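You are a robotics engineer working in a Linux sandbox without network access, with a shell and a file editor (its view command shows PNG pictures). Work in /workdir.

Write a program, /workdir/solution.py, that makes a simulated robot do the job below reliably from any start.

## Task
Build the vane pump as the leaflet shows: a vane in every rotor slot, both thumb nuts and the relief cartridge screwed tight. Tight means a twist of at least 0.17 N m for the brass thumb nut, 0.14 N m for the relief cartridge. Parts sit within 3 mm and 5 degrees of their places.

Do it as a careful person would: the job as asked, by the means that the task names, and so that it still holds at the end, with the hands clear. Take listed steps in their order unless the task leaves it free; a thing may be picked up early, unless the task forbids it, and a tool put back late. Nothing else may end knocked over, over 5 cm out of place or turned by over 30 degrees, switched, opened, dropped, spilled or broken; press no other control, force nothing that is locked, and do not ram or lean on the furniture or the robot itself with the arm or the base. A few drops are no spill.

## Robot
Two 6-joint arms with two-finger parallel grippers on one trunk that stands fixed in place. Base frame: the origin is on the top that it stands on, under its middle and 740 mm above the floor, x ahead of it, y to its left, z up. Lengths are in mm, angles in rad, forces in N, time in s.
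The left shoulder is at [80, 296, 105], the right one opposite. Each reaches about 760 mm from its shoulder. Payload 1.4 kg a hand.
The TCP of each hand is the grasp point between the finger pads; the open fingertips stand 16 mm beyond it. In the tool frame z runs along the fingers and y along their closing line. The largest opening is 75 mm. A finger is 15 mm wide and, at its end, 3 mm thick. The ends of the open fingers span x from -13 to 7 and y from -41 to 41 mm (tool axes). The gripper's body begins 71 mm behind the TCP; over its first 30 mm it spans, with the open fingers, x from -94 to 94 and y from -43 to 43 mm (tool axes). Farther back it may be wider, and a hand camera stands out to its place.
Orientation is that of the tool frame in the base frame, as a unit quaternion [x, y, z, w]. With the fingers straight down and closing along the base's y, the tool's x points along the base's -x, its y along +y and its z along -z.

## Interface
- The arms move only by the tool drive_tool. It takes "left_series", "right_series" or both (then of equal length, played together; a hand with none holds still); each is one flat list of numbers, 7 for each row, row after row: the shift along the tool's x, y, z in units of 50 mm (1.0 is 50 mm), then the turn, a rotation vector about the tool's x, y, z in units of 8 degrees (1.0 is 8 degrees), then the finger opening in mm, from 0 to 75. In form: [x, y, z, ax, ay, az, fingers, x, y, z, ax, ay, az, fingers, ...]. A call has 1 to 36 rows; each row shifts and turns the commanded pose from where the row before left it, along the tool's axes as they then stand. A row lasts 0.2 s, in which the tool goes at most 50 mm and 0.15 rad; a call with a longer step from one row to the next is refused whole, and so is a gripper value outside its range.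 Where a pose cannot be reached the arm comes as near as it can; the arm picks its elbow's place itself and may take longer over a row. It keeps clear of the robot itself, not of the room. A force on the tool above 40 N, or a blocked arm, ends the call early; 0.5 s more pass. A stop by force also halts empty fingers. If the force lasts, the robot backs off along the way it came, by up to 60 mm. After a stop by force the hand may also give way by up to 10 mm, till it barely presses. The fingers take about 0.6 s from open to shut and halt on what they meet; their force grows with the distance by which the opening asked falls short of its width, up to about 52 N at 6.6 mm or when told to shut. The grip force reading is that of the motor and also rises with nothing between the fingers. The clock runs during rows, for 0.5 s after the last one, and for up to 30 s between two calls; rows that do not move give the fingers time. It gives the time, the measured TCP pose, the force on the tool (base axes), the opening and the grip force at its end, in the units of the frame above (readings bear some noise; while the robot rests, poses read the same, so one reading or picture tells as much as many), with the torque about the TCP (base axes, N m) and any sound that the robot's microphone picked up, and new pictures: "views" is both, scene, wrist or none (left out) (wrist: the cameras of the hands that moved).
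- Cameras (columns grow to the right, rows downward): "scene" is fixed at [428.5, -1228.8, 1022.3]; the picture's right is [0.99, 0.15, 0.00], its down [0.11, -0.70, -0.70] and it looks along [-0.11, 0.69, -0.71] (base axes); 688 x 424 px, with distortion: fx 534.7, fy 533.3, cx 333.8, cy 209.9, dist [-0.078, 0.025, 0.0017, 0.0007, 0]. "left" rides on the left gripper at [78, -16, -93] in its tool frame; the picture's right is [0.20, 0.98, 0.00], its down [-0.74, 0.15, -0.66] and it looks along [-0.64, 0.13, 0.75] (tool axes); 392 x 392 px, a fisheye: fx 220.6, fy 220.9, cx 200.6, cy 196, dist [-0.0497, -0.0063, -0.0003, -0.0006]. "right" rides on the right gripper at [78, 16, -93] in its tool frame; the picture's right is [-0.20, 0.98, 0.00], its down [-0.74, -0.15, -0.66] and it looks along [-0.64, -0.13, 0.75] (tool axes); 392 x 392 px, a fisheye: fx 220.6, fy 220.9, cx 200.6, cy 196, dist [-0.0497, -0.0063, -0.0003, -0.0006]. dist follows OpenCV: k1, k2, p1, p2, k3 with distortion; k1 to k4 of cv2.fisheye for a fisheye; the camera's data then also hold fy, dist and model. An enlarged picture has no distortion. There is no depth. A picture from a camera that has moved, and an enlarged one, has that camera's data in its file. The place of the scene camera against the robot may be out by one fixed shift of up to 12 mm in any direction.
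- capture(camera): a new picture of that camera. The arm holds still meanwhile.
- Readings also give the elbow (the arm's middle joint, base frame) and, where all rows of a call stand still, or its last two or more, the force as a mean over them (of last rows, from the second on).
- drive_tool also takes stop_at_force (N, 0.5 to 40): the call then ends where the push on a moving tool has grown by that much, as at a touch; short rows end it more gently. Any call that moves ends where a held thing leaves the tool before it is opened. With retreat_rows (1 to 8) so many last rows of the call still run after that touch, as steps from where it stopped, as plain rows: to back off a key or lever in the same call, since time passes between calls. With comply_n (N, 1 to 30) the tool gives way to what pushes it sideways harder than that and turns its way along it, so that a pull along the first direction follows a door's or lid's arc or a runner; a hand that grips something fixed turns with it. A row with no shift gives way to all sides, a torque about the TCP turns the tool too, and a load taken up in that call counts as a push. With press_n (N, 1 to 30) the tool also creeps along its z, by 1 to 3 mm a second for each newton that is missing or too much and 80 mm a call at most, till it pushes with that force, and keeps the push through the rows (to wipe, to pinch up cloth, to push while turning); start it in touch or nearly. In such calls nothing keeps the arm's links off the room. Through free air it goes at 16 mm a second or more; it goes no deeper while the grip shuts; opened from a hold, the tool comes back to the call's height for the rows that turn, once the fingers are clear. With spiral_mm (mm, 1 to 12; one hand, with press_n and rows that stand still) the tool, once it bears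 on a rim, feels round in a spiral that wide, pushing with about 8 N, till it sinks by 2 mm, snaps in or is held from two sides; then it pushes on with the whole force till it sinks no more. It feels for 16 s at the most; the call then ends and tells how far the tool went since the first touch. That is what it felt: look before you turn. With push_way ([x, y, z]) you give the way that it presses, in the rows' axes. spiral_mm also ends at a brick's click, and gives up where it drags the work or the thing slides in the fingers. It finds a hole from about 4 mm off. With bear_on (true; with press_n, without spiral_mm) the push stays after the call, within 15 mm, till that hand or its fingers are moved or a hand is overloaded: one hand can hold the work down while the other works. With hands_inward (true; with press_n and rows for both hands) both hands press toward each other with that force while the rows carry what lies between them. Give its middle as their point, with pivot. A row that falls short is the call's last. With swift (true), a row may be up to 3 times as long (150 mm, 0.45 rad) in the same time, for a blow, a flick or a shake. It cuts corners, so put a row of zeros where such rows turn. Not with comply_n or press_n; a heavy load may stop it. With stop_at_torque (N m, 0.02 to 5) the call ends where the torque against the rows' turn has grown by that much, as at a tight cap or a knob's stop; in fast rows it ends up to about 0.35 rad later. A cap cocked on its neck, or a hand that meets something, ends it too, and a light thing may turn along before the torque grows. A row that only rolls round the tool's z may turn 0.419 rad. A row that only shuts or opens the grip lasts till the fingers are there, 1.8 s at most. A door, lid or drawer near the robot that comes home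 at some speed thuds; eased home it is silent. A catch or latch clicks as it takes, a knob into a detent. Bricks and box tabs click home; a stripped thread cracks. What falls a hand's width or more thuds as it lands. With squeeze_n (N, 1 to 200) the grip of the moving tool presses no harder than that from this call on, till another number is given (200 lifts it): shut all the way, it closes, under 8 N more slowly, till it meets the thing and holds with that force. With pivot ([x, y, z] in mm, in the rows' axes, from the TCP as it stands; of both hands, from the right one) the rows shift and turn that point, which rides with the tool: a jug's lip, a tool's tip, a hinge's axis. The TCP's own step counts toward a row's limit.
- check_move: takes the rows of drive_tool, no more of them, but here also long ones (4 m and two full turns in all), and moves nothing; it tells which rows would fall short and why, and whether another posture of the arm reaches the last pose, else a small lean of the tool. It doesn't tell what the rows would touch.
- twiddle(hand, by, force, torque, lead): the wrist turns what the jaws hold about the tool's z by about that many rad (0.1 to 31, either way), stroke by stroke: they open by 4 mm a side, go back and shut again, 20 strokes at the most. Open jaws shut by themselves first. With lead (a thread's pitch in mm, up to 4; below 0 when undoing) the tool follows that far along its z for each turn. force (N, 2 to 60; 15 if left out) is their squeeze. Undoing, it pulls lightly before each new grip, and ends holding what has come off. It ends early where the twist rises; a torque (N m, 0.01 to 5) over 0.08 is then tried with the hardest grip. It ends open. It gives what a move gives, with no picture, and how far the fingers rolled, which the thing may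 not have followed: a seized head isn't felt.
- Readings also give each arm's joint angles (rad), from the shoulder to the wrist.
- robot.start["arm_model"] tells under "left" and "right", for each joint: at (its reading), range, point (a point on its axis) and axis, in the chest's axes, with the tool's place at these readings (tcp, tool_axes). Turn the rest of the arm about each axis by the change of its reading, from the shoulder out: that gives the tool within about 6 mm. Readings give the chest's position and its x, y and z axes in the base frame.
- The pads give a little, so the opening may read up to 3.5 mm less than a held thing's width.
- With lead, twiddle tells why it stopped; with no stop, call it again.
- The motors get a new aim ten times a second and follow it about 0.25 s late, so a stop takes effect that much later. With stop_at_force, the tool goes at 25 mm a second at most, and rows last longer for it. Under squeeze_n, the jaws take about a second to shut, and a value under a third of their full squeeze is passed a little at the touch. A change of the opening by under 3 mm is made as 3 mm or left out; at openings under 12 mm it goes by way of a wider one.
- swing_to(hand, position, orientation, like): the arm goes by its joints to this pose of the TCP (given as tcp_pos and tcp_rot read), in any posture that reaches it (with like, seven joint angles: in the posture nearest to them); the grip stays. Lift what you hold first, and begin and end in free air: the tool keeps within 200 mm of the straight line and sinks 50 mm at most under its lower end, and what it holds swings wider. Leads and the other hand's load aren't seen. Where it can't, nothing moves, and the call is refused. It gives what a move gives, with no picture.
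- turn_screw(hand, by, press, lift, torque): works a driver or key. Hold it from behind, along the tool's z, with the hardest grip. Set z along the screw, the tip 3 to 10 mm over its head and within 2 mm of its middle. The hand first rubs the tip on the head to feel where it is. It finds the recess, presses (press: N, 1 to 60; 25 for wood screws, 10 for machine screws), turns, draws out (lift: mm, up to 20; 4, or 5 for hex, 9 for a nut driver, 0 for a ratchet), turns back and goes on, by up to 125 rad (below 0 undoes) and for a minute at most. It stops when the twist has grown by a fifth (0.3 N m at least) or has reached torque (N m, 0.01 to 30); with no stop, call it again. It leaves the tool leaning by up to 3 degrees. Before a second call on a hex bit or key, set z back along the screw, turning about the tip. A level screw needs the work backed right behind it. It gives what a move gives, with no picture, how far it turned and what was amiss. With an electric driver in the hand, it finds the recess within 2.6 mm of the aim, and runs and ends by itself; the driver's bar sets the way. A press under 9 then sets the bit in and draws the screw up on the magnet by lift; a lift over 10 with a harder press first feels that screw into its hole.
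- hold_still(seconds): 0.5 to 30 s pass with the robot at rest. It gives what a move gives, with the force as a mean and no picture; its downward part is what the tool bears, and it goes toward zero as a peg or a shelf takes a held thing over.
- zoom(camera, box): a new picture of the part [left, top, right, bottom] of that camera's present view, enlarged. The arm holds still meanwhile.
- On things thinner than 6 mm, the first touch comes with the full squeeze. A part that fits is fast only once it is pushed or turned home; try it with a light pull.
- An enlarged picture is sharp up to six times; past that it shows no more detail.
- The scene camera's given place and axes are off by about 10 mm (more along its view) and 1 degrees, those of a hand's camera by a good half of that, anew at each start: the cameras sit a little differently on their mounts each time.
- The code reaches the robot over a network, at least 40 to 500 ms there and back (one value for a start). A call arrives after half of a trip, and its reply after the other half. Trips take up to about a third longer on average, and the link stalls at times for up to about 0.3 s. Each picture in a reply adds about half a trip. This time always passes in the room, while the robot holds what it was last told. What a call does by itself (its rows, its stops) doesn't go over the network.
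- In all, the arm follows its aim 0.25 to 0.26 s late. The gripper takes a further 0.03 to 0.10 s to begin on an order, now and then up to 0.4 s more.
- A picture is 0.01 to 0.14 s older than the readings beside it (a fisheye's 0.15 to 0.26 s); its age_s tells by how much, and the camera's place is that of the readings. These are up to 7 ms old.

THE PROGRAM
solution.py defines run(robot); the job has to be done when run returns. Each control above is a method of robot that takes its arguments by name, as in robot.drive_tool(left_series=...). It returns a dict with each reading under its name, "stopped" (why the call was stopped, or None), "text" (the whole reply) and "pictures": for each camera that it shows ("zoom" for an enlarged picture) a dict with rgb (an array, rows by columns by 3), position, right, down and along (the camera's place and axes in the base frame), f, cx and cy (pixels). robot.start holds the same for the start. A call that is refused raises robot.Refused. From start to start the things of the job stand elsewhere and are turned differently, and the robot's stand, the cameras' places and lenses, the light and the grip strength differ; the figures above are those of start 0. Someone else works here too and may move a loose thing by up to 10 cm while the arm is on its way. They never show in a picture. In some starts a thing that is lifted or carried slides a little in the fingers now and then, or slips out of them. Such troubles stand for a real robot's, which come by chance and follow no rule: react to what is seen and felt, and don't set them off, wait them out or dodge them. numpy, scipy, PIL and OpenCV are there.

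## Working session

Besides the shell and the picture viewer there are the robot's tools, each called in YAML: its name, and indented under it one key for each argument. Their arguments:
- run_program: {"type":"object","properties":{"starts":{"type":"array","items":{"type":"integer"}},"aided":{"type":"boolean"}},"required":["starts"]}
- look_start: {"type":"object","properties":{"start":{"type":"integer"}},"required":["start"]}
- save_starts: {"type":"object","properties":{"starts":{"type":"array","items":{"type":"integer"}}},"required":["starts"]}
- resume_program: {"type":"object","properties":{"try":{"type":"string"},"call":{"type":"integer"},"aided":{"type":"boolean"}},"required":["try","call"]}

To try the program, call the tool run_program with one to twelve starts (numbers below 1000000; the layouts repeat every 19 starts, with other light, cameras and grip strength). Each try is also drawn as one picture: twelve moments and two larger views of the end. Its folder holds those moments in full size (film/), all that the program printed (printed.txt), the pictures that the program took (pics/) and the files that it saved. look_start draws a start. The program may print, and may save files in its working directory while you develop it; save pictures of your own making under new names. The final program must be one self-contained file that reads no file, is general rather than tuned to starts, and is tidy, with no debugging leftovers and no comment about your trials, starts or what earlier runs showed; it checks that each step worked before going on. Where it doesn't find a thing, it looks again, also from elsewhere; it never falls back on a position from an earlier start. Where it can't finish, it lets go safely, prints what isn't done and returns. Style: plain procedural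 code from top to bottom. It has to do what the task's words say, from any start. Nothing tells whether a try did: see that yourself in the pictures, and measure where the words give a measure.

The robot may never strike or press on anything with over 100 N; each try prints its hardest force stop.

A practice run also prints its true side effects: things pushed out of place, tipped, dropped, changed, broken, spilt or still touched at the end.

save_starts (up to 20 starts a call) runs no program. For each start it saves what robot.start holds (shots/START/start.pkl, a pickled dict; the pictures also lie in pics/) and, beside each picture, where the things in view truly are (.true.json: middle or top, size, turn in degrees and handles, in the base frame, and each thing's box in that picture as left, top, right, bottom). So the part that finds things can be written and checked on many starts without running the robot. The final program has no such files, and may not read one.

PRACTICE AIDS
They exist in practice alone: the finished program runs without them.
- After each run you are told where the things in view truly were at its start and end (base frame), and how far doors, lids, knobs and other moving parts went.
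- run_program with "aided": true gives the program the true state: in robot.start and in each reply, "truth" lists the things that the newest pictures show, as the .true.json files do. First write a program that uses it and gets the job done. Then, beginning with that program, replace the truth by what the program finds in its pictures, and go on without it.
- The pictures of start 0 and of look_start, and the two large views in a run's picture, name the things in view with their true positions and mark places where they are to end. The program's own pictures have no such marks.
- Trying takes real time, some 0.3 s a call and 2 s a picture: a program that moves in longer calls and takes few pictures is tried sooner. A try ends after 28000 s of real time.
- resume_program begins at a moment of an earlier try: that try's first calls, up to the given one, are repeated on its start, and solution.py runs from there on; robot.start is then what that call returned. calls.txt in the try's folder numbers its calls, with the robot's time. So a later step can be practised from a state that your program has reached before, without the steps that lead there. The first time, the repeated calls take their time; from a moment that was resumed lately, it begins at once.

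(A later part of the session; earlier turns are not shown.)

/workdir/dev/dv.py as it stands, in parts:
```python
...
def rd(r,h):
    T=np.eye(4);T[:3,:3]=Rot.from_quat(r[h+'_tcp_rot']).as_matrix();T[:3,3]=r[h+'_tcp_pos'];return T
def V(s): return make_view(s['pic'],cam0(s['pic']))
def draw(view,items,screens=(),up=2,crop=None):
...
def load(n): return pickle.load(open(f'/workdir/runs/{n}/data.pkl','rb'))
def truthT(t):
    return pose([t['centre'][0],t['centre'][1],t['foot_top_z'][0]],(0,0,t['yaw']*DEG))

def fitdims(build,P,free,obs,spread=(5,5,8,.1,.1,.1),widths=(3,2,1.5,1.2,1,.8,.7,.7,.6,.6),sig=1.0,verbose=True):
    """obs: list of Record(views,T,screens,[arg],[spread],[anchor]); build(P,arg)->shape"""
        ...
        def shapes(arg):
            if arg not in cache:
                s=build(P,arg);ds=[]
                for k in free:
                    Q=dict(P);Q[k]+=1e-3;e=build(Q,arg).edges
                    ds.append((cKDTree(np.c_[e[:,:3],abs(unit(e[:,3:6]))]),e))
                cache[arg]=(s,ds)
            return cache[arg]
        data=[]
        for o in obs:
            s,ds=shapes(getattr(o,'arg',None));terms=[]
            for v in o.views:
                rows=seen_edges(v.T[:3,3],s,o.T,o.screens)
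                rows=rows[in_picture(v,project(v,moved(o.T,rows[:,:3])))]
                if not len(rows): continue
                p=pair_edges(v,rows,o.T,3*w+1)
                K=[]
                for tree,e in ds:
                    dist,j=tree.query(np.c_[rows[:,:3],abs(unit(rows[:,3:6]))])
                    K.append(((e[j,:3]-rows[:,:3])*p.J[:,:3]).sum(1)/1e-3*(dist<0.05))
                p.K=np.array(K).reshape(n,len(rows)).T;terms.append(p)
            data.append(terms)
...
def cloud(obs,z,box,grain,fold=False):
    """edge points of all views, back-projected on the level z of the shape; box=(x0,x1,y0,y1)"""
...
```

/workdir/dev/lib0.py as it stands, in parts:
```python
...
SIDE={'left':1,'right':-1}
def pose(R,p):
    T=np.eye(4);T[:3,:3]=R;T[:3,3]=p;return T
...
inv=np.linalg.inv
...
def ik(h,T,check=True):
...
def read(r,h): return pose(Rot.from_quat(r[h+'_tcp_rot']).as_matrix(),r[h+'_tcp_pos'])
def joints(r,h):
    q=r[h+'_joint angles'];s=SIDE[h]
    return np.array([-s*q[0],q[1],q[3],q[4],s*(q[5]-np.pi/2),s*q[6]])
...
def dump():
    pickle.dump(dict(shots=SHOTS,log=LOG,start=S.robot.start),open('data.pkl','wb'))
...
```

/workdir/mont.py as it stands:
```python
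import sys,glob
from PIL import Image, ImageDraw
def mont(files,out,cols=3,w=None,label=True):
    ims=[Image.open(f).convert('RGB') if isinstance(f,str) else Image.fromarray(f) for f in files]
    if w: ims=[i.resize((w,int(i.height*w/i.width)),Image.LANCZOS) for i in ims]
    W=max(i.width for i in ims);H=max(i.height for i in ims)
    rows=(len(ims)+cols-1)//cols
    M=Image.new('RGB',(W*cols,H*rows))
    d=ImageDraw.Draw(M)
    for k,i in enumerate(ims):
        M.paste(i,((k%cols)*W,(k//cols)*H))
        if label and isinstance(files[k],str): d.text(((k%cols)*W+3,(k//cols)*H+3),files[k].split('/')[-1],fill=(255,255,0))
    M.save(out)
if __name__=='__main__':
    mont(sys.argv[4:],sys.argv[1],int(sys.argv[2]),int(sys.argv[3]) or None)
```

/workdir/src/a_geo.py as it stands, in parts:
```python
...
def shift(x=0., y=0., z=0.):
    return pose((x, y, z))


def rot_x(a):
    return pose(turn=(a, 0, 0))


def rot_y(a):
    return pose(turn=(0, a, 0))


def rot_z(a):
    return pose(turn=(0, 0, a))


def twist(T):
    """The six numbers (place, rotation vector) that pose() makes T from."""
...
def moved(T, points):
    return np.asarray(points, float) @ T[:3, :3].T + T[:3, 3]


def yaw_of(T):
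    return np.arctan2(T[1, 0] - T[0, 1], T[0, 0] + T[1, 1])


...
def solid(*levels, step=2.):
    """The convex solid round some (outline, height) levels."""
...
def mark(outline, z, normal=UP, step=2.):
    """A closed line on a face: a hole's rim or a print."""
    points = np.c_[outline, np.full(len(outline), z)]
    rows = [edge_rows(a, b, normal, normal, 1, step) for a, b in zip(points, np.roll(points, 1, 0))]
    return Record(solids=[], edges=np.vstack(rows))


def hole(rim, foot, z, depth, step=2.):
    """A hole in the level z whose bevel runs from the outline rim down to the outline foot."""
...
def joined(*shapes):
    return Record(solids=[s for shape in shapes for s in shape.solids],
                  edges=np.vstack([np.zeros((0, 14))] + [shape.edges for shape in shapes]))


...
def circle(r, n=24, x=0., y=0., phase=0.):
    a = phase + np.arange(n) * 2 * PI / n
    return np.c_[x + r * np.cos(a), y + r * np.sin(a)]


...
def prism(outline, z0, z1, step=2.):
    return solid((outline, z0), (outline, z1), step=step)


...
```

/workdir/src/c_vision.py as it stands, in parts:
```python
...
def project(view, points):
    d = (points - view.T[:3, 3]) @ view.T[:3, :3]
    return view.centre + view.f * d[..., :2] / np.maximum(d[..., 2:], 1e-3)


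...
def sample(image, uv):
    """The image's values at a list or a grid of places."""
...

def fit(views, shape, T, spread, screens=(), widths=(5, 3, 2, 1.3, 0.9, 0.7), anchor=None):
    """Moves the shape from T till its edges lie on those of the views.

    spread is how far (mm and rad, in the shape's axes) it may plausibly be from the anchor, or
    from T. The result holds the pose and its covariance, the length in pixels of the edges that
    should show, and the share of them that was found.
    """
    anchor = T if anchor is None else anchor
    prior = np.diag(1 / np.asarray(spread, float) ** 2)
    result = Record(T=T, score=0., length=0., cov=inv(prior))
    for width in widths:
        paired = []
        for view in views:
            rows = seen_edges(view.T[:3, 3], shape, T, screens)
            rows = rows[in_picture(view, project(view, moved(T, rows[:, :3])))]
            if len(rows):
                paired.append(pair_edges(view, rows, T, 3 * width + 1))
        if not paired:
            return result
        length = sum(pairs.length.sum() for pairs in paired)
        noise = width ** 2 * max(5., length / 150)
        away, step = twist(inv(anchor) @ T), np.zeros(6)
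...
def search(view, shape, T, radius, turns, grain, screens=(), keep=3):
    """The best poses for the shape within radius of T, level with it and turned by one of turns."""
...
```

```bash
cd /workdir; cat > dev/t6.py <<'E'
exec(open('/workdir/dev/dv.py').read())
import lib0 as L
from scipy.optimize import least_squares
out=pickle.load(open('dev/kin.pkl','rb'))
def chain(h,a):
    F=[];T=shift(60,300*L.SIDE[h],105)
    F.append((T,2));T=T@rot_z(a[0])@shift(20)
    F.append((T,1));T=T@rot_y(a[1])@shift(0,0,264)
    F.append((T,1));T=T@rot_y(a[2]-PI/2)@shift(245,0,60)
    F.append((T,1));T=T@rot_y(a[3]-PI/2)@shift(0,0,-74)
    F.append((T,0));T=T@rot_x(a[4])
    F.append((T,2));T=T@rot_z(a[5])@rot_y(PI)@shift(44,0,166.3)
    return F,T
def grav(h,a):
    F,T=chain(h,a);P=[f[0][:3,3] for f in F]
    masses=[(1,(P[1]+P[2])/2,1.2),(2,(P[2]+P[3])/2,1.0),(3,P[4],.5),(4,P[4],.4),(5,moved(T,[-30,0,-100]),.9)]
    return np.array([sum(np.cross(p-F[j][0][:3,3],[0,0,-9.81*m])@F[j][0][:3,F[j][1]] for k,p,m in masses if k>=j)/1000 for j in range(6)])
for run in sorted({o.run for o in out}):
    oo=[o for o in out if o.run==run];h=oo[0].h;d=load(run)
    A=np.array([L.joints(o.r,h) for o in oo])
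    A=np.array([L.ik(h,rd(o.r,h),False) for o in oo])
    cm={round(l['r']['clock'],2):l['cmd'] for l in d['log']}
    lag=np.array([L.ik(h,cm[round(o.r['clock'],2)],False) for o in oo])-A
    prev=np.sign(np.diff(A,axis=0,prepend=A[:1]))
    G=np.array([grav(h,a) for a in A])
    mount=inv(rd(oo[0].r,h))@oo[0].cam
    P0=oo[0].T;P0=pose([*P0[:2,3],0],(0,0,yaw_of(P0)))
    def res(x,use,raw=False):
        Pm=shift(x[0],x[1])@P0@rot_z(x[2]/1000);R=[]
        for o,a,g,s in zip(oo,A,G,prev):
            aa=a+x[3:9]/1000+use[0]*x[15:21]*g/1000+use[1]*x[21:27]*s/1000+use[2]*x[27:33]*(a-A.mean(0))/1000
            cam=chain(h,aa)[1]@mount@pose(x[9:12],x[12:15]/1000)
            e=twist(inv(o.T)@o.cam@inv(cam)@Pm)
            R.append(e*[1,1,1,57.3,57.3,57.3] if raw else np.linalg.cholesky(inv(o.cov+np.diag([.1,.1,.1,.001,.001,.001])**2)).T@e)
        if raw: return np.array(R)
        return np.r_[np.ravel(R),x[3:9]/40,x[9:12]/5,x[12:15]/10,x[15:21]/10,x[21:27]/10,x[27:]/30]
    print(run,h,'range',np.ptp(A,axis=0),'G',G.mean(0))
    for use in [(0,0,0),(1,0,0),(0,1,0),(1,1,0),(1,1,1)]:
        s=least_squares(res,np.zeros(33),args=(use,),loss='soft_l1');x=s.x
        print('  ',use,'rms',res(x,use,True).std(0),*(['off',x[3:9].round(0),'mount',x[9:15].round(1),'g',x[15:21].round(1),'bl',x[21:27].round(1),'sc',x[27:].round(0)] if use in[(1,1,0),(1,1,1)] else []))
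E
cd dev; time python3 - <<'E'
import os;os.chdir('/workdir');import sys;sys.path.insert(0,'dev');exec(open('dev/t6.py').read())
E
```

```text
006_start1 right range [0.6  0.5  0.7  0.34 0.34 3.23] G [ 0.    7.62  5.71  0.04 -0.08  0.  ]
   (0, 0, 0) rms [0.99 1.   1.02 0.18 0.18 0.26]
   (1, 0, 0) rms [0.87 0.97 0.71 0.2  0.25 0.26]
   (0, 1, 0) rms [0.49 0.62 0.8  0.16 0.17 0.1 ]
   (1, 1, 0) rms [0.39 0.52 0.64 0.15 0.27 0.1 ] off [  0. -25.  32.  19.  29. -42.] mount [-2.3  3.6 -0.1  5.1 -2.7  1.6] g [-0.   2.  -3.2 15.1 23.3  4.9] bl [-2.7 -0.6  0.4 -0.7 -2.1 -2.9] sc [0. 0. 0. 0. 0. 0.]
   (1, 1, 1) rms [0.43 0.4  0.65 0.15 0.26 0.11] off [  0.   0.  20.  21.  28. -44.] mount [-2.5  2.9  0.2  4.2 -2.5  1.8] g [-0.  -1.7 -1.  19.3 12.4  3.9] bl [-3.  -0.8  0.2 -1.  -1.7 -2.5] sc [  8.  40.   7.  14. -17.  -2.]
006_start10 right range [0.74 0.53 0.74 0.3  0.33 3.7 ] G [ 0.    7.46  5.67 -0.01 -0.01  0.  ]
   (0, 0, 0) rms [0.79 0.65 0.66 0.21 0.2  0.26]
   (1, 0, 0) rms [0.77 0.6  0.63 0.19 0.21 0.26]
   (0, 1, 0) rms [0.55 0.53 0.66 0.14 0.17 0.13]
   (1, 1, 0) rms [0.51 0.49 0.68 0.16 0.19 0.13] off [  0.  -8.  15.  32. -29.   3.] mount [  3.7   1.2 -12.1   3.6   2.2  -0.5] g [ 0.   0.8 -2.2 11.1  2.  -3.1] bl [-2.2 -1.3 -0.1 -1.  -2.3 -2. ] sc [0. 0. 0. 0. 0. 0.]
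   (1, 1, 1) rms [0.48 0.47 0.67 0.17 0.21 0.13] off [  0. -12.   0.  34. -29.   3.] mount [  3.7   0.7 -11.8   3.7   2.   -0.6] g [-0.   1.1  0.6 11.6  2.1 -3.9] bl [-2.3 -1.5 -0.2 -1.1 -2.2 -2.1] sc [ 3.  6.  4. 10. -7. -1.]
006_start18 right range [0.72 0.52 0.6  0.2  0.19 3.6 ] G [ 0.    7.14  5.65 -0.02 -0.03  0.  ]
   (0, 0, 0) rms [0.68 0.7  0.71 0.16 0.12 0.22]
   (1, 0, 0) rms [0.69 0.51 0.46 0.21 0.15 0.22]
   (0, 1, 0) rms [0.37 0.5  0.5  0.17 0.1  0.08]
   (1, 1, 0) rms [0.32 0.29 0.4  0.15 0.12 0.08] off [  0. -21.  36.  23. -10.  18.] mount [-0.3  3.8 -3.7  4.9 -2.2 -3.1] g [-0.   1.5 -2.4 16.7  6.2 -0.1] bl [-3.  -1.1  0.1 -0.8 -1.4 -1.4] sc [0. 0. 0. 0. 0. 0.]
   (1, 1, 1) rms [0.33 0.25 0.39 0.16 0.12 0.08] off [-0. -6. 26. 21. -9. 18.] mount [-0.3  4.  -3.8  4.1 -2.2 -3.1] g [ 0.  -1.2  0.4 17.4  1.3 -0.5] bl [-3.1 -1.2  0.  -1.  -1.4 -1.2] sc [ 3. 24. -2.  8. -8. -0.]
006_start2 left range [0.19 0.3  0.43 0.22 0.28 0.78] G [ 0.    9.89  5.76  0.12  0.11 -0.01]
   (0, 0, 0) rms [0.9  1.28 0.72 0.17 0.15 0.16]
   (1, 0, 0) rms [0.86 1.26 0.7  0.14 0.12 0.16]
   (0, 1, 0) rms [0.54 0.86 0.63 0.1  0.1  0.16]
   (1, 1, 0) rms [0.54 0.82 0.62 0.1  0.09 0.14] off [-0. 25. -5. 33. 38. 16.] mount [ 2.   6.9 -4.5  0.2  2.9  0. ] g [-0.  -0.2  2.9  0.7 31.1 52.8] bl [-2.5 -1.  -0.  -1.4 -2.2 -1.8] sc [0. 0. 0. 0. 0. 0.]
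   (1, 1, 1) rms [0.54 0.8  0.62 0.1  0.09 0.12] off [ 0. -5. 17. 30. 39. 17.] mount [ 2.6  6.5 -2.9 -2.3  2.9 -0.4] g [ 0.   1.5  2.   2.   2.3 12.3] bl [-2.6 -1.  -0.  -1.3 -2.2 -2.1] sc [ 15. -11.  -5.  -3. -19.   8.]
006_start4 right range [0.73 0.62 0.67 0.2  0.21 3.32] G [ 0.    7.46  5.63 -0.04  0.02  0.  ]
   (0, 0, 0) rms [0.78 0.57 0.6  0.14 0.14 0.27]
   (1, 0, 0) rms [0.74 0.52 0.41 0.16 0.16 0.27]
   (0, 1, 0) rms [0.39 0.42 0.46 0.14 0.11 0.08]
   (1, 1, 0) rms [0.39 0.38 0.4  0.13 0.11 0.08] off [ 0. -9. 24.  1. 10. 25.] mount [ -5.1   2.1 -14.5   2.2   3.7   4. ] g [-0.   0.6 -2.3  8.1 -4.2  0.1] bl [-2.7 -0.3 -0.1 -1.2 -1.5 -2.7] sc [0. 0. 0. 0. 0. 0.]
   (1, 1, 1) rms [0.37 0.38 0.4  0.13 0.12 0.08] off [-0. -1.  9. 10. 10. 25.] mount [ -5.1   0.4 -12.8   2.2   3.9   3.9] g [-0.  -0.7 -1.   8.8 -6.8 -1. ] bl [-2.8 -0.5 -0.3 -1.4 -1.4 -2.3] sc [  3.  14.   2.   1. -17.  -1.]
006_start9 left range [0.23 0.38 0.56 0.2  0.26 1.03] G [ 0.    9.78  5.75  0.12 -0.12  0.01]
   (0, 0, 0) rms [0.85 1.04 0.84 0.18 0.16 0.23]
   (1, 0, 0) rms [0.84 0.92 0.69 0.13 0.15 0.22]
   (0, 1, 0) rms [0.5  0.46 0.68 0.12 0.13 0.09]
   (1, 1, 0) rms [0.43 0.43 0.63 0.12 0.11 0.08] off [ 0. -7. 51. 21. -8.  0.] mount [ -0.9   6.2 -12.8   0.7  -1.9  -1.1] g [ 0.   0.2 -5.1 12.9  8.8 -3.3] bl [-2.8 -1.  -0.2 -1.1 -2.2 -2.8] sc [0. 0. 0. 0. 0. 0.]
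   (1, 1, 1) rms [0.44 0.43 0.59 0.12 0.13 0.07] off [  0.  20.  15.  48. -10.  -0.] mount [-1.1  3.2 -9.1  1.9 -1.7 -0.7] g [-0.  -1.1 -6.  14.8 -1.9 -2.1] bl [-2.7 -1.  -0.2 -1.1 -2.1 -2.6] sc [ -8.   8.   7. -13. -26.  -2.]
real	4m31.320s
user	4m30.769s
sys	0m0.269s
```

```bash
cd /workdir; python3 - <<'E'
exec(open('/workdir/dev/dv.py').read())
d=load('006_start1');S=d['shots']
print([(s['tag'],s['r']['right_width'],int(s['pic']['f'])) for s in S[:12]])
ims=[]
for i in (0,1,2,5,6,7):
    im=S[i]['pic']['rgb'].astype(float);ims.append(cv2.resize((np.clip(im/160,0,1)**.6*255).astype(np.uint8),None,fx=1.4,fy=1.4,interpolation=cv2.INTER_CUBIC))
mont(ims,'v/a.png',3)
E
```

```text
[('tip', 75.1, 1074), ('tip', 75.1, 1019), ('fingers', 75.1, 160), ('tip', 50.0, 1076), ('tip', 50.0, 1046), ('tip', 25.0, 1081), ('tip', 25.0, 1065), ('tip', 0.0, 1085), ('fingers', 0.0, 160), ('tip', 75.1, 1074), ('tip', 75.1, 1019), ('fingers', 75.1, 160)]
```

View /workdir/v/a.png

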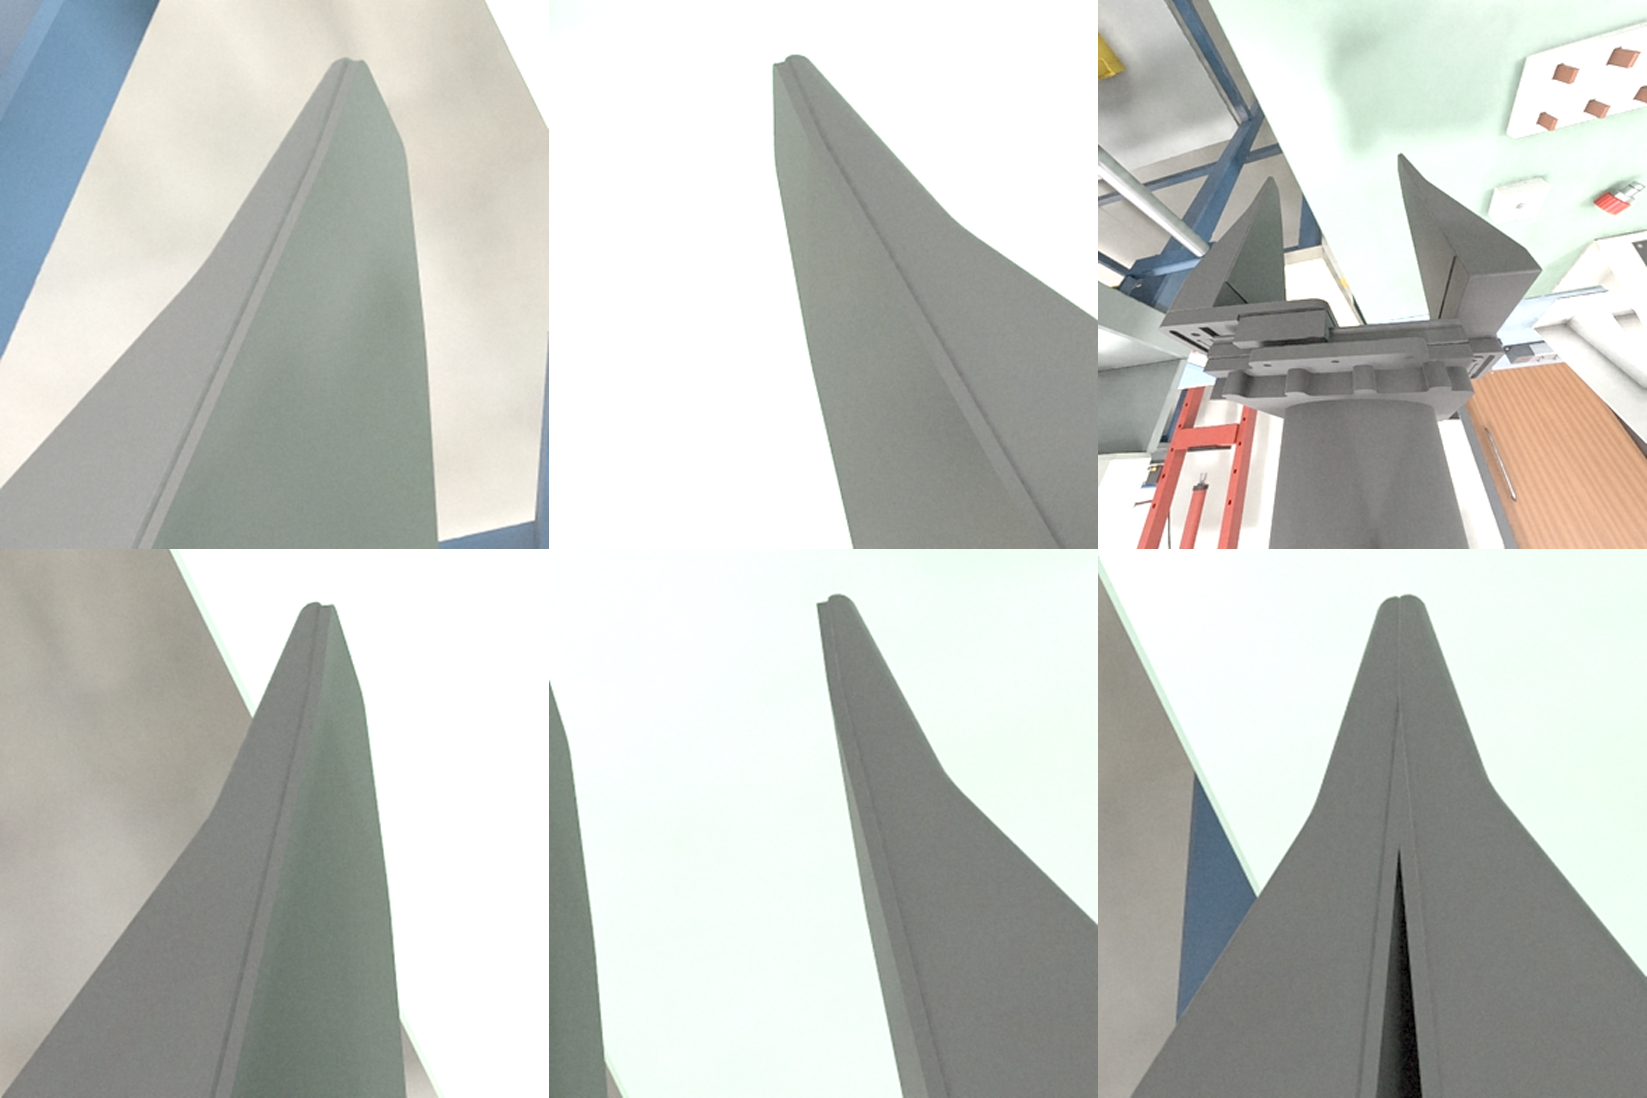

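```bash
cd /workdir; python3 - <<'E'
s=open('src/c_vision.py').read()
s=s.replace("def fit(views, shape, T, spread, screens=(), widths=(5, 3, 2, 1.3, 0.9, 0.7), anchor=None):","def fit(sights, T, spread, widths=(5, 3, 2, 1.3, 0.9, 0.7), anchor=None):")
s=s.replace('''    """Moves the shape from T till its edges lie on those of the views.

''','''    """Moves a thing from T till its edges lie on those of the pictures.

    A sight is a view, the thing's shape in it, and the shapes that may hide it there.
''')
s=s.replace("        for view in views:\n            rows = seen_edges","        for view, shape, screens in sights:\n            rows = seen_edges")
open('src/c_vision.py','w').write(s)
s=open('dev/dv.py').read()
s=s.replace("""            s,ds=shapes(getattr(o,'arg',None));terms=[]
            for v in o.views:
""","""            terms=[]
            for v in o.views:
                s,ds=shapes(getattr(v,'arg',getattr(o,'arg',None)))
""")
open('dev/dv.py','w').write(s)
E
cat > dev/t7.py <<'E'
exec(open('/workdir/dev/dv.py').read())
def build(P,w):
    L=[]
    for k in range(4):
        L.append((np.array([[P[f'xf{k}'],P[f'yi{k}']],[P[f'xf{k}'],P[f'yo{k}']],[P[f'xb{k}'],P[f'yo{k}']-P['taper']*(k>0)],[P[f'xb{k}'],P[f'yi{k}']]]),P[f'z{k}']))
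    out=[]
    for side in(-1,1):
        for k in range(3):
            s=solid(*[((o+[0,w/2])*[1,side],z) for o,z in L[k:k+2]],step=1.5)
            e=s.edges;e[:,12]=0
            s.edges=e[(abs(e[:,5])>1e-3)|((k==0)&(e[:,2]>15))]
            out.append(s)
    return joined(*out)
P=dict(taper=0,z0=16,z1=6,z2=-10,z3=-40,xf0=2,xf1=4,xf2=7,xf3=10,xb0=-3,xb1=-10,xb2=-20,xb3=-35,yi0=0,yi1=.3,yi2=.6,yi3=1.5,yo0=3,yo1=5,yo2=8,yo3=20)
if __name__=='__main__':
  obs=[]
  for n in (1,2,9,10,4,18):
    d=load('006_start%d'%n);vs=[]
    for s in d['shots'][:8]:
        if s['tag']=='tip':
            v=V(s);v.T=inv(rd(s['r'],s['h']))@v.T;v.arg=round(s['r'][s['h']+'_width'],1);vs.append(v)
    obs.append(Record(views=vs,T=np.eye(4),anchor=np.eye(4),spread=(3,3,3,.006,.006,.006),screens=[]))
  for o in obs:
    o.T=fit([(v,build(P,v.arg),[]) for v in o.views],np.eye(4),(4,4,4,.006,.006,.006),widths=(40,30,20,12,8,5)).T
    print(twist(o.T))
  free=[k for k in P if k not in('z0','z3','taper')]
  P=fitdims(build,P,free,obs,widths=(12,10,8,6,5,4,3,3,2,2,1.5,1.2,1,1,.8,.8),sig=6)
  for o in obs: print(twist(o.T)*[1,1,1,57,57,57],'%.2f'%o.score)
  pickle.dump((obs,P),open('dev/fing.pkl','wb'))
  mont([draw(v,[(build(P,v.arg),obs[0].T)],up=1) for v in obs[0].views]+[draw(v,[(build(P,v.arg),obs[1].T)],up=1) for v in obs[1].views[:1]],'v/a.png',4)
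E
time python3 dev/t7.py
```

```text
[-2.58  2.8   6.26 -0.01  0.01 -0.01]
[-1.18 -1.13  3.59  0.    0.01  0.01]
[-7.41  0.96 13.94  0.    0.01 -0.  ]
[-11.16  -5.57   8.57  -0.01   0.01  -0.01]
[-11.     2.09  11.64  -0.     0.01  -0.01]
[-4.61  0.9   4.85 -0.01  0.01  0.  ]
score 0.567 z1=0.90(0.16) z2=-13.65(0.07) xf0=4.39(1.07) xf1=4.47(1.07) xf2=6.03(1.07) xf3=6.57(1.07) xb0=-6.65(1.07) xb1=-19.20(1.07) xb2=-31.95(1.07) xb3=-48.85(3.40) yi0=0.08(0.01) yi1=-0.04(0.01) yi2=0.82(0.01) yi3=1.51(0.01) yo0=2.85(0.02) yo1=5.53(0.03) yo2=6.98(0.02) yo3=17.58(0.03)
[ 2.28  2.85  4.27 -0.19  0.1  -0.28] 0.55
[ 3.71 -1.09  2.09  0.04  0.21  0.69] 0.62
[-2.54  1.05 13.37 -0.05  0.52  0.04] 0.60
[-7.2  -5.57  9.44  0.45 -0.27 -0.41] 0.53
[-6.36  2.13 11.01  0.14  0.11 -0.2 ] 0.58
[ 0.07  0.88  3.45 -0.05 -0.25 -0.08] 0.53
real	0m28.128s
user	0m27.646s
sys	0m0.365s
```

View /workdir/v/a.png

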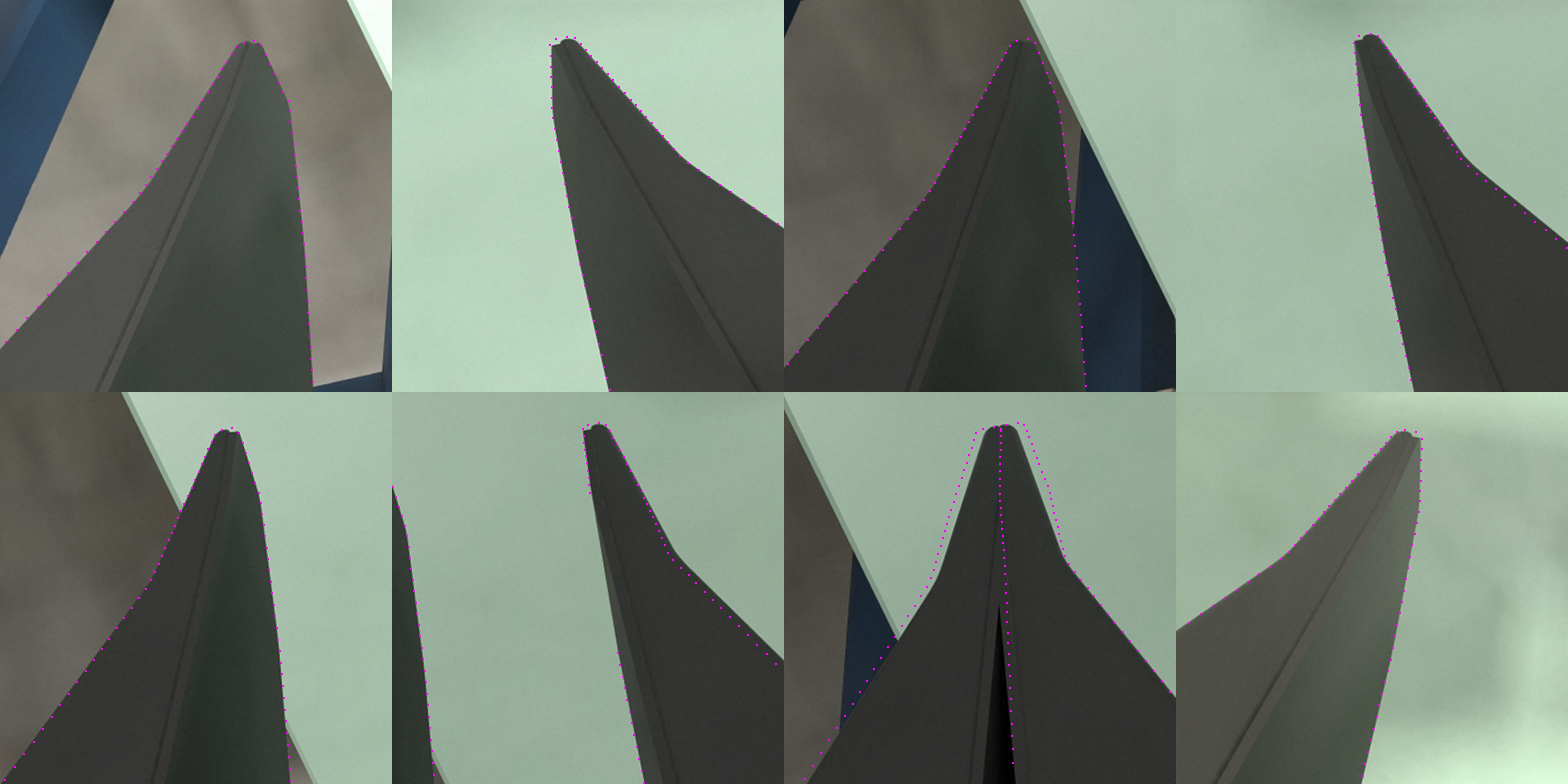

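```bash
cd /workdir; cat > dev/t7.py <<'E'
exec(open('/workdir/dev/dv.py').read())
NL=5
def build(P,w):
    L=[]
    for k in range(NL):
        L.append((np.array([[P[f'xf{k}'],P[f'yi{k}']],[P[f'xo{k}'],P[f'yo{k}']],[P[f'xb{k}'],P[f'yj{k}']+1],[P[f'xb{k}'],P[f'yj{k}']]]),P[f'z{k}']))
    out=[]
    for side in(-1,1):
        for k in range(NL-1):
            s=solid(*[((o+[0,w/2])*[1,side],z) for o,z in L[k:k+2]],step=1.5)
            e=s.edges;e[:,12]=0
            s.edges=e[(abs(e[:,5])>1e-3)|((k==0)&(e[:,2]>15))]
            out.append(s)
    return joined(*out)
P={}
for k,row in enumerate([(16,4.4,0,4,2.4,-4,0),(13.5,4.4,0,4.2,3.1,-8,0),(.9,4.5,.2,4.5,5.3,-19,0),(-13.6,6,.8,6,7,-32,.8),(-40,6.6,1.5,6.6,17.6,-49,1.5)]):
    P.update({n+str(k):v for n,v in zip('z xf yi xo yo xb yj'.split(),row)})
if __name__=='__main__':
  obs,_=pickle.load(open('dev/fing.pkl','rb'))
  for o in obs:
    o.views=[v for v in o.views if v.arg>5];o.spread=(8,5,8,.008,.008,.008)
  free=[k for k in P if k not in('z0','z4')]
  P=fitdims(build,P,free,obs,widths=(6,5,4,4,3,3,3,2,2,2,1.5,1.5,1.2,1,1,.8,.8),sig=3)
  for o in obs: print(twist(o.T)*[1,1,1,57,57,57],'%.2f'%o.score)
  pickle.dump((obs,P),open('dev/fing2.pkl','wb'))
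  mont([draw(v,[(build(P,v.arg),obs[0].T)],up=1) for v in obs[0].views]+[draw(v,[(build(P,v.arg),obs[1].T)],up=1) for v in obs[1].views[:2]],'v/a.png',4)
E
time python3 dev/t7.py
```

```text
score 0.792 xf0=4.23(0.79) yi0=-0.01(0.02) xo0=5.51(0.79) yo0=2.21(0.05) xb0=-5.67(0.81) yj0=0.01(0.02) z1=14.44(0.36) xf1=5.40(0.83) yi1=-0.08(0.02) xo1=5.02(0.79) yo1=3.12(0.07) xb1=-7.51(0.86) yj1=0.02(0.02) z2=1.85(0.20) xf2=9.82(0.79) yi2=0.12(0.02) xo2=5.00(0.79) yo2=5.37(0.04) xb2=-18.80(0.80) yj2=0.03(0.01) z3=-11.47(0.08) xf3=1.72(1.14) yi3=0.50(0.02) xo3=5.29(0.79) yo3=7.60(0.02) xb3=-30.94(0.81) yj3=0.86(0.02) xf4=6.58(3.00) yi4=2.43(0.08) xo4=5.50(0.80) yo4=19.36(0.05) xb4=-53.81(1.70) yj4=2.25(0.09)
[ 1.78  2.94  3.91 -0.14 -0.11  0.03] 0.79
[ 3.23 -1.17  1.62  0.11  0.18  0.41] 0.84
[-3.04  0.97 12.94  0.02  0.55 -0.26] 0.81
[-7.83 -5.5   8.96  0.14  0.12  0.11] 0.81
[-6.9   2.24 10.59  0.18  0.23  0.2 ] 0.80
[-0.46  0.97  3.05 -0.14 -0.15  0.31] 0.69
real	0m58.816s
user	0m58.296s
sys	0m0.456s
```

View /workdir/v/a.png

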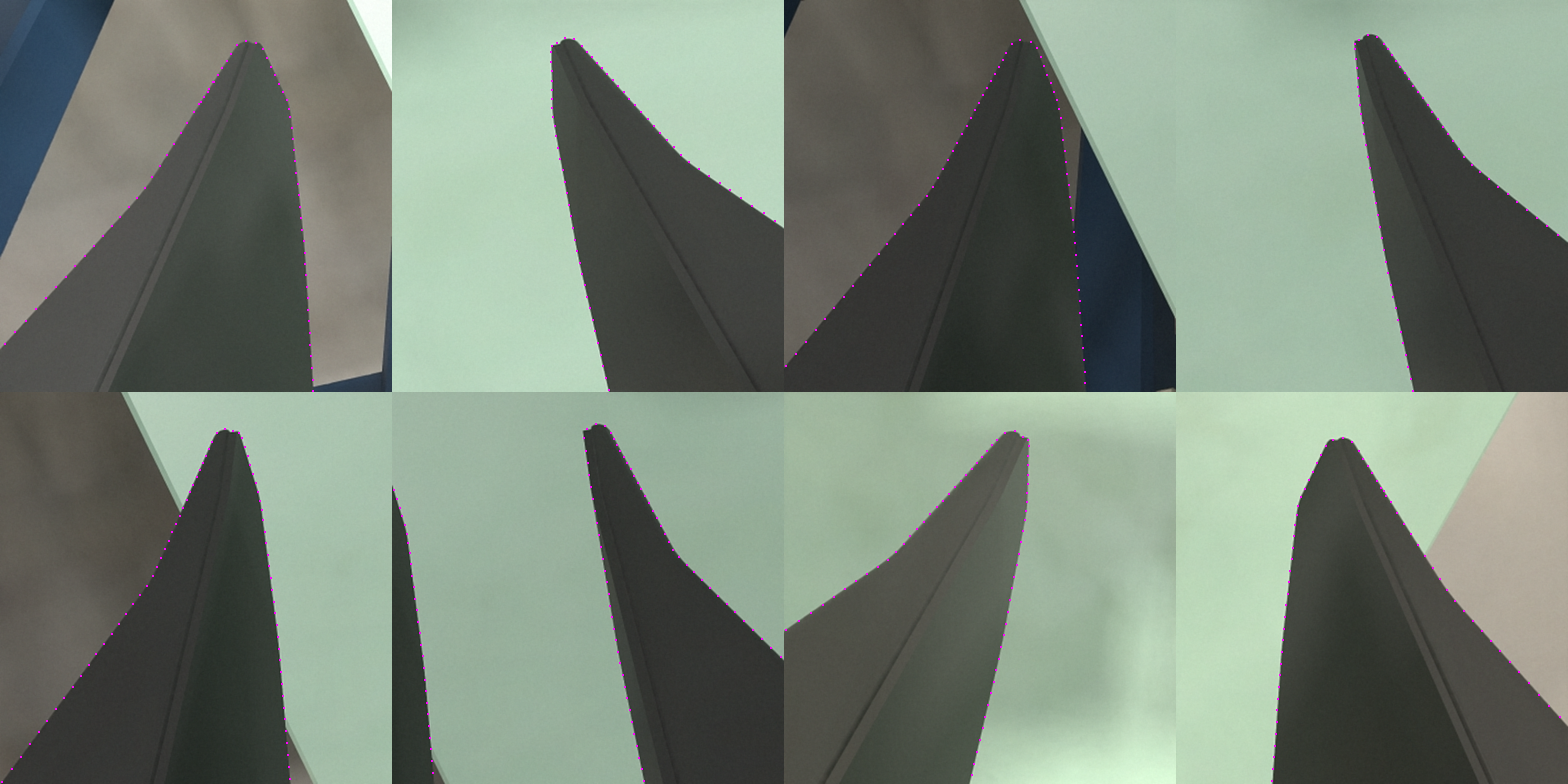

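```bash
cd /workdir; python3 - <<'E'
exec(open('/workdir/dev/dv.py').read())
obs,P=pickle.load(open('dev/fing2.pkl','rb'))
d=load('006_start1');S=d['shots'];ims=[]
for i in (2,8):
    s=S[i];v=V(s);v.T=inv(obs[0].T)@inv(rd(s['r'],s['h']))@v.T
    y,z=np.meshgrid(np.arange(-110,110,.33),np.arange(30,-170,-.33))
    im=sample(v.rgb,project(v,np.dstack([y*0+5.3,y,z])).clip(-9,999)).astype(float)
    im=(np.clip(im/160,0,1)**.6*255).astype(np.uint8).copy()
    for k in range(-100,101,20):
        im[::6,int((k+110)/.33)]=(255,0,0);cv2.putText(im,str(k),(int((k+110)/.33),12),0,.4,(0,0,255))
    for k in range(-160,21,20):
        im[int((30-k)/.33),::6]=(255,0,0);cv2.putText(im,str(k),(2,int((30-k)/.33)),0,.4,(0,0,255))
    ims.append(im)
mont(ims,'v/a.png',2)
E
ls runs/005_start5/pics | head -30
```

```text
000_left.json
000_left.png
000_right.json
000_right.png
000_scene.json
000_scene.png
001_zoom.json
001_zoom.png
003_zoom.json
003_zoom.png
006_zoom.json
006_zoom.png
```

View /workdir/v/a.png

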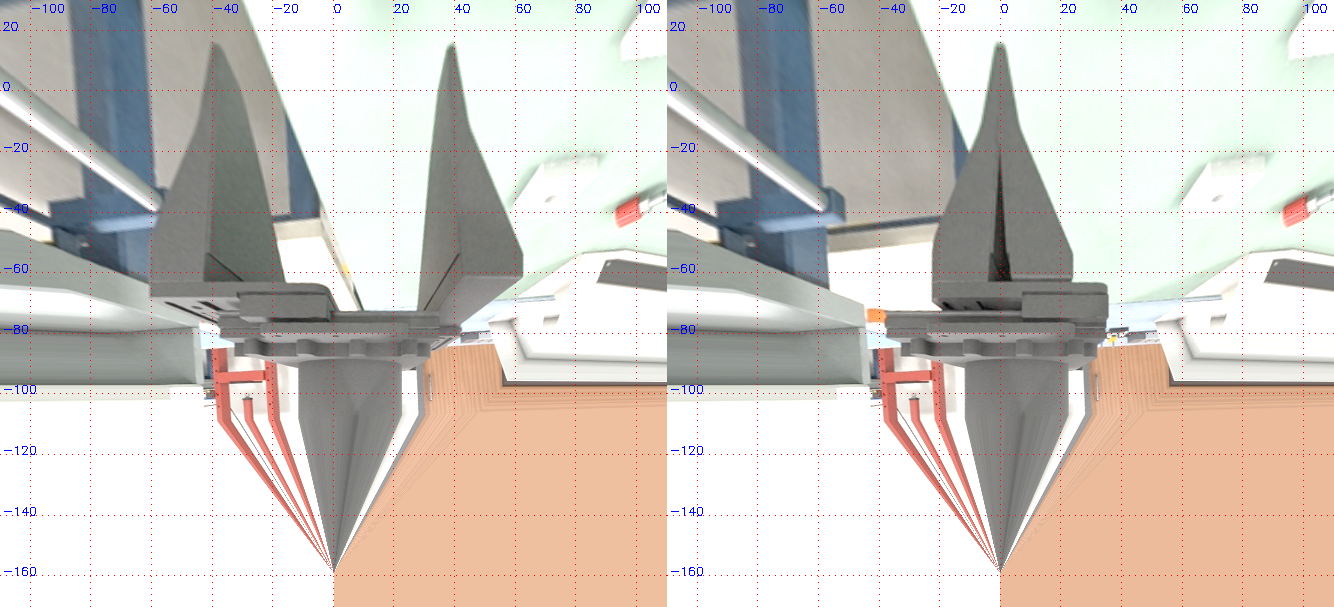

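```bash
cd /workdir; cat >> src/b_shapes.py <<'E'


def fingers_shape(opening):
    """Both fingers in the tool frame; only their outlines count as edges."""
    # z, x of the front, y of the pad, y of the outer face, x of the back
    cuts = [(16, 5.3, 0, 2.2, -5.7), (14.44, 5.1, 0, 3.12, -7.5), (1.85, 5.05, 0.05, 5.37, -18.8),
            (-11.47, 5.3, 0.84, 7.6, -30.9), (-40, 5.5, 2.25, 19.36, -53.8), (-64, 5.5, 3, 25, -75)]
    bits = []
    for side, k in product((-1, 1), range(len(cuts) - 1)):
        bit = solid(*[((np.array([[front, pad], [front, outer], [back, pad + 1], [back, pad]]) + [0, opening / 2])
                       * [1, side], z) for z, front, pad, outer, back in cuts[k:k + 2]], step=1.5)
        e = bit.edges
        e[:, 12] = 0
        bit.edges = e[((abs(e[:, 5]) > 1e-3) | (e[:, 2] > 15)) & (e[:, 2] > -40)]
        bits.append(bit)
    return joined(*bits)
E
cat > dev/t8.py <<'E'
exec(open('/workdir/dev/dv.py').read())
def star(r0,r1,n):
    c=circle(1,2*n);return c*np.tile([r1,r0],n)[:,None]
def nut(P,arg=None):
    h=P['h']
    body=prism(circle(P['r1'],24),P['z0'],h);body.edges=body.edges[abs(body.edges[:,5])>1e-3];body.edges[:,12]=0
    return joined(body,mark(star(P['r0'],P['rt'],int(P['n'])),h+.05),hole(circle(P['R'],16),circle(P['Ri'],16),h+.05,P['R']-P['Ri']))
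P=dict(h=13,z0=0,r1=12.4,r0=11.5,rt=11.6,n=24,R=3.3,Ri=2.9)
d=load('007_start10');obs=[]
nuts=[truthT(t) for t in d['start']['truth'] if 'nut' in t['name']]
for s in d['shots']:
    if s['tag']=='nut':
        v=V(s);T0=min(nuts,key=lambda T:norm(project(v,T[:3,3])-196))
        b=search(v,nut(P),T0,20,[0],.4)
        r=fit([(v,nut(P),[])],b[0][1],[5,5,12,.08,.08,.001],widths=(12,8,6,5,4,3,2))
        print(r.score,r.T[:3,3]-T0[:3,3],twist(inv(T0)@r.T)[3:]/DEG)
        obs.append(Record(views=[v],T=r.T,screens=[]))
ims=[cloud([o],13,(-14,14,-14,14),0.07) for o in obs]
for s in d['shots']:
    if s['tag']=='nut': ims.append(s['pic']['rgb'])
mont(ims,'v/a.png',4)
pickle.dump(obs,open('dev/nut.pkl','wb'))
E
python3 dev/t8.py
```

```text
0.3130369841613342 [ 0.95 -7.1  -5.04] [-1.04 -2.03  0.  ]
0.26307270602074917 [ 5.22 -6.27 -6.64] [-0.89 -2.73  0.02]
0.22706017599954456 [ 7.29  0.55 -5.41] [ 2.82 -1.56 -0.02]
0.25531769618753336 [ 7.74  6.66 -6.42] [ 2.4 -2.9  0. ]
```

View /workdir/v/a.png

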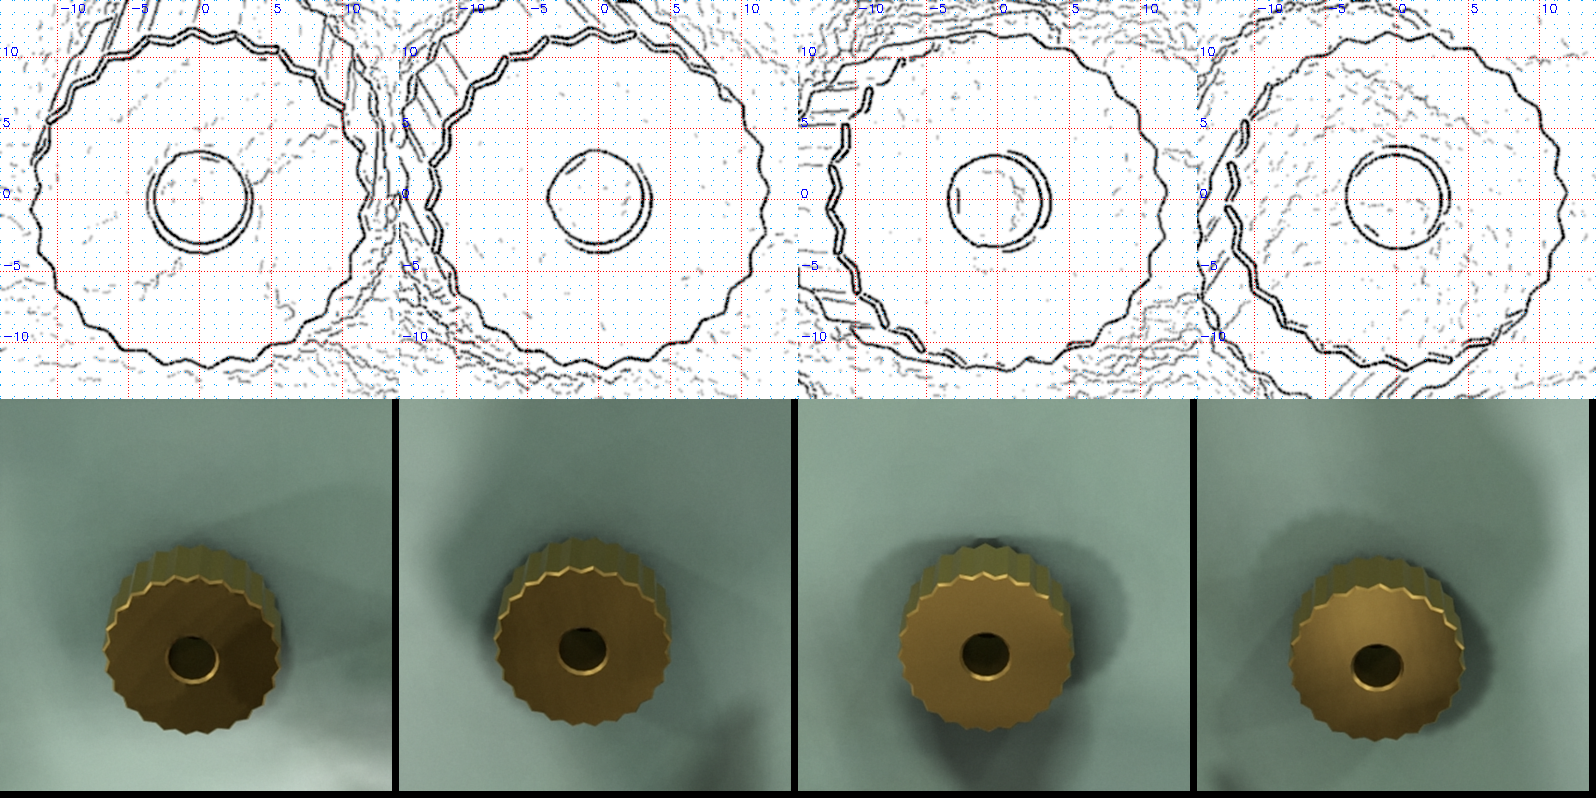

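```bash
cd /workdir; cat > dev/t9.py <<'E'
import sys;sys.path.insert(0,'dev')
exec(open('/workdir/dev/t6.py').read().split('for run in')[0])
for run in ['006_start1','006_start10','006_start4','006_start18','006_start2','006_start9','007_start1','007_start4','008_start3']:
    d=load(run);h=d['log'][-1]['h'];lg=[l for l in d['log'] if l['h']==h]
    A=np.array([L.ik(h,rd(l['r'],h),False) for l in lg]);C=np.array([L.ik(h,l['cmd'],False) for l in lg])
    G=np.array([grav(h,a) for a in A])
    dA=np.diff(A,axis=0);lag=(C-A)[1:]*1000;o=[]
    for j in range(6):
        k=abs(dA[:,j])>0.01
        if k.sum()<6: o.append('--');continue
        X=np.c_[np.ones(k.sum()),np.sign(dA[k,j])];c=np.linalg.lstsq(X,lag[k,j],rcond=None)[0]
        o.append('%5.1f±%4.1f(%.1f)'%(*c,(lag[k,j]-X@c).std()))
    print(run,h[0],*o)
    if run=='006_start10':
        for j in (0,1,2,3): print(j,[(int(a*1000),round(float(b),1)) for a,b in sorted(zip(dA[:,j],lag[:,j])) if abs(a)>.002][::2])
E
python3 dev/t9.py
```

```text
006_start1 r  -1.5± 4.9(2.8)   1.6±14.4(4.2)  -3.3±12.7(5.5)  -1.2± 8.8(4.2)   0.3± 9.9(4.5)   0.3±12.5(2.7)
006_start10 r  -0.3± 4.7(2.5)   0.9±16.4(3.2)  -6.3±14.3(3.8)   1.2± 9.2(3.9)  -2.4±11.2(4.6)  -0.2±10.6(2.8)
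0 [(-634, -0.6), (-350, -2.7), (-317, -6.5), (-259, -3.3), (-211, -5.0), (-125, -9.2), (-87, -7.7), (-54, -7.3), (-8, -3.9), (40, 5.9), (88, 6.2), (126, 7.3), (159, 5.8), (181, 3.2), (190, 5.3), (222, -0.6), (320, 5.5), (2032, 3.2)]
1 [(-469, -13.4), (-373, -13.7), (-240, -14.5), (-111, -16.2), (-60, -14.7), (-45, -17.5), (-39, -17.0), (-2, -14.6), (5, 13.1), (16, 19.5), (47, 16.4), (97, 17.1), (172, 9.0), (181, 26.5), (248, 15.5), (446, 16.8)]
2 [(-583, -20.6), (-339, -21.5), (-267, -22.4), (-128, -20.8), (-106, -33.2), (-80, -20.2), (-19, -16.7), (-6, -19.5), (8, 5.5), (9, -1.9), (30, 0.5), (47, 9.6), (80, 7.3), (97, 3.4), (217, 5.8), (368, 10.2), (477, 10.2)]
3 [(-231, -11.3), (-130, -13.3), (-116, -12.0), (-92, -11.7), (-43, -7.9), (-40, -10.5), (-26, -4.9), (-19, -9.0), (-11, 7.5), (2, -3.3), (4, -6.8), (14, 9.9), (30, 8.0), (52, 6.9), (58, 10.4), (121, 12.1), (128, 11.5), (279, 11.4)]
006_start4 r  -0.3± 4.2(2.7)   1.1±16.7(5.0)  -5.3±14.1(6.7)   1.0± 6.6(5.2)   0.7± 9.0(3.8)  -0.1±13.8(3.2)
006_start18 r  -0.8± 4.1(2.0)   1.0±16.0(3.8)  -3.6±13.3(3.6)  -0.3± 7.4(3.7)  -1.7± 8.0(2.9)  -1.6±13.8(3.1)
006_start2 l  -1.0± 3.4(2.1)  -6.6±21.7(5.8)   4.8±13.4(7.2)  -5.4± 9.9(6.5)  -0.8±12.0(2.2)  -0.8±12.4(3.0)
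006_start9 l   0.1± 3.6(2.8)  -0.1±17.9(9.1)  -1.9±11.9(8.9)   0.5± 8.0(6.0)  -0.5± 9.5(2.2)  -2.0±10.4(3.5)
007_start1 r  -3.2± 6.3(2.6)   0.6±19.9(2.7)  -4.4±12.7(6.3)   1.7±10.4(6.4) --  -6.0±18.0(10.3)
007_start4 r  -4.1± 7.3(2.4)  -1.6±18.9(5.1)  -0.4±12.9(7.0)   2.1±10.5(7.8) --  -3.7±16.9(7.9)
008_start3 r  -0.7± 4.2(2.4)   2.4±17.2(3.7)  -3.5±13.0(2.4)   8.0±16.6(10.7) --  -3.5±16.5(9.0)
```

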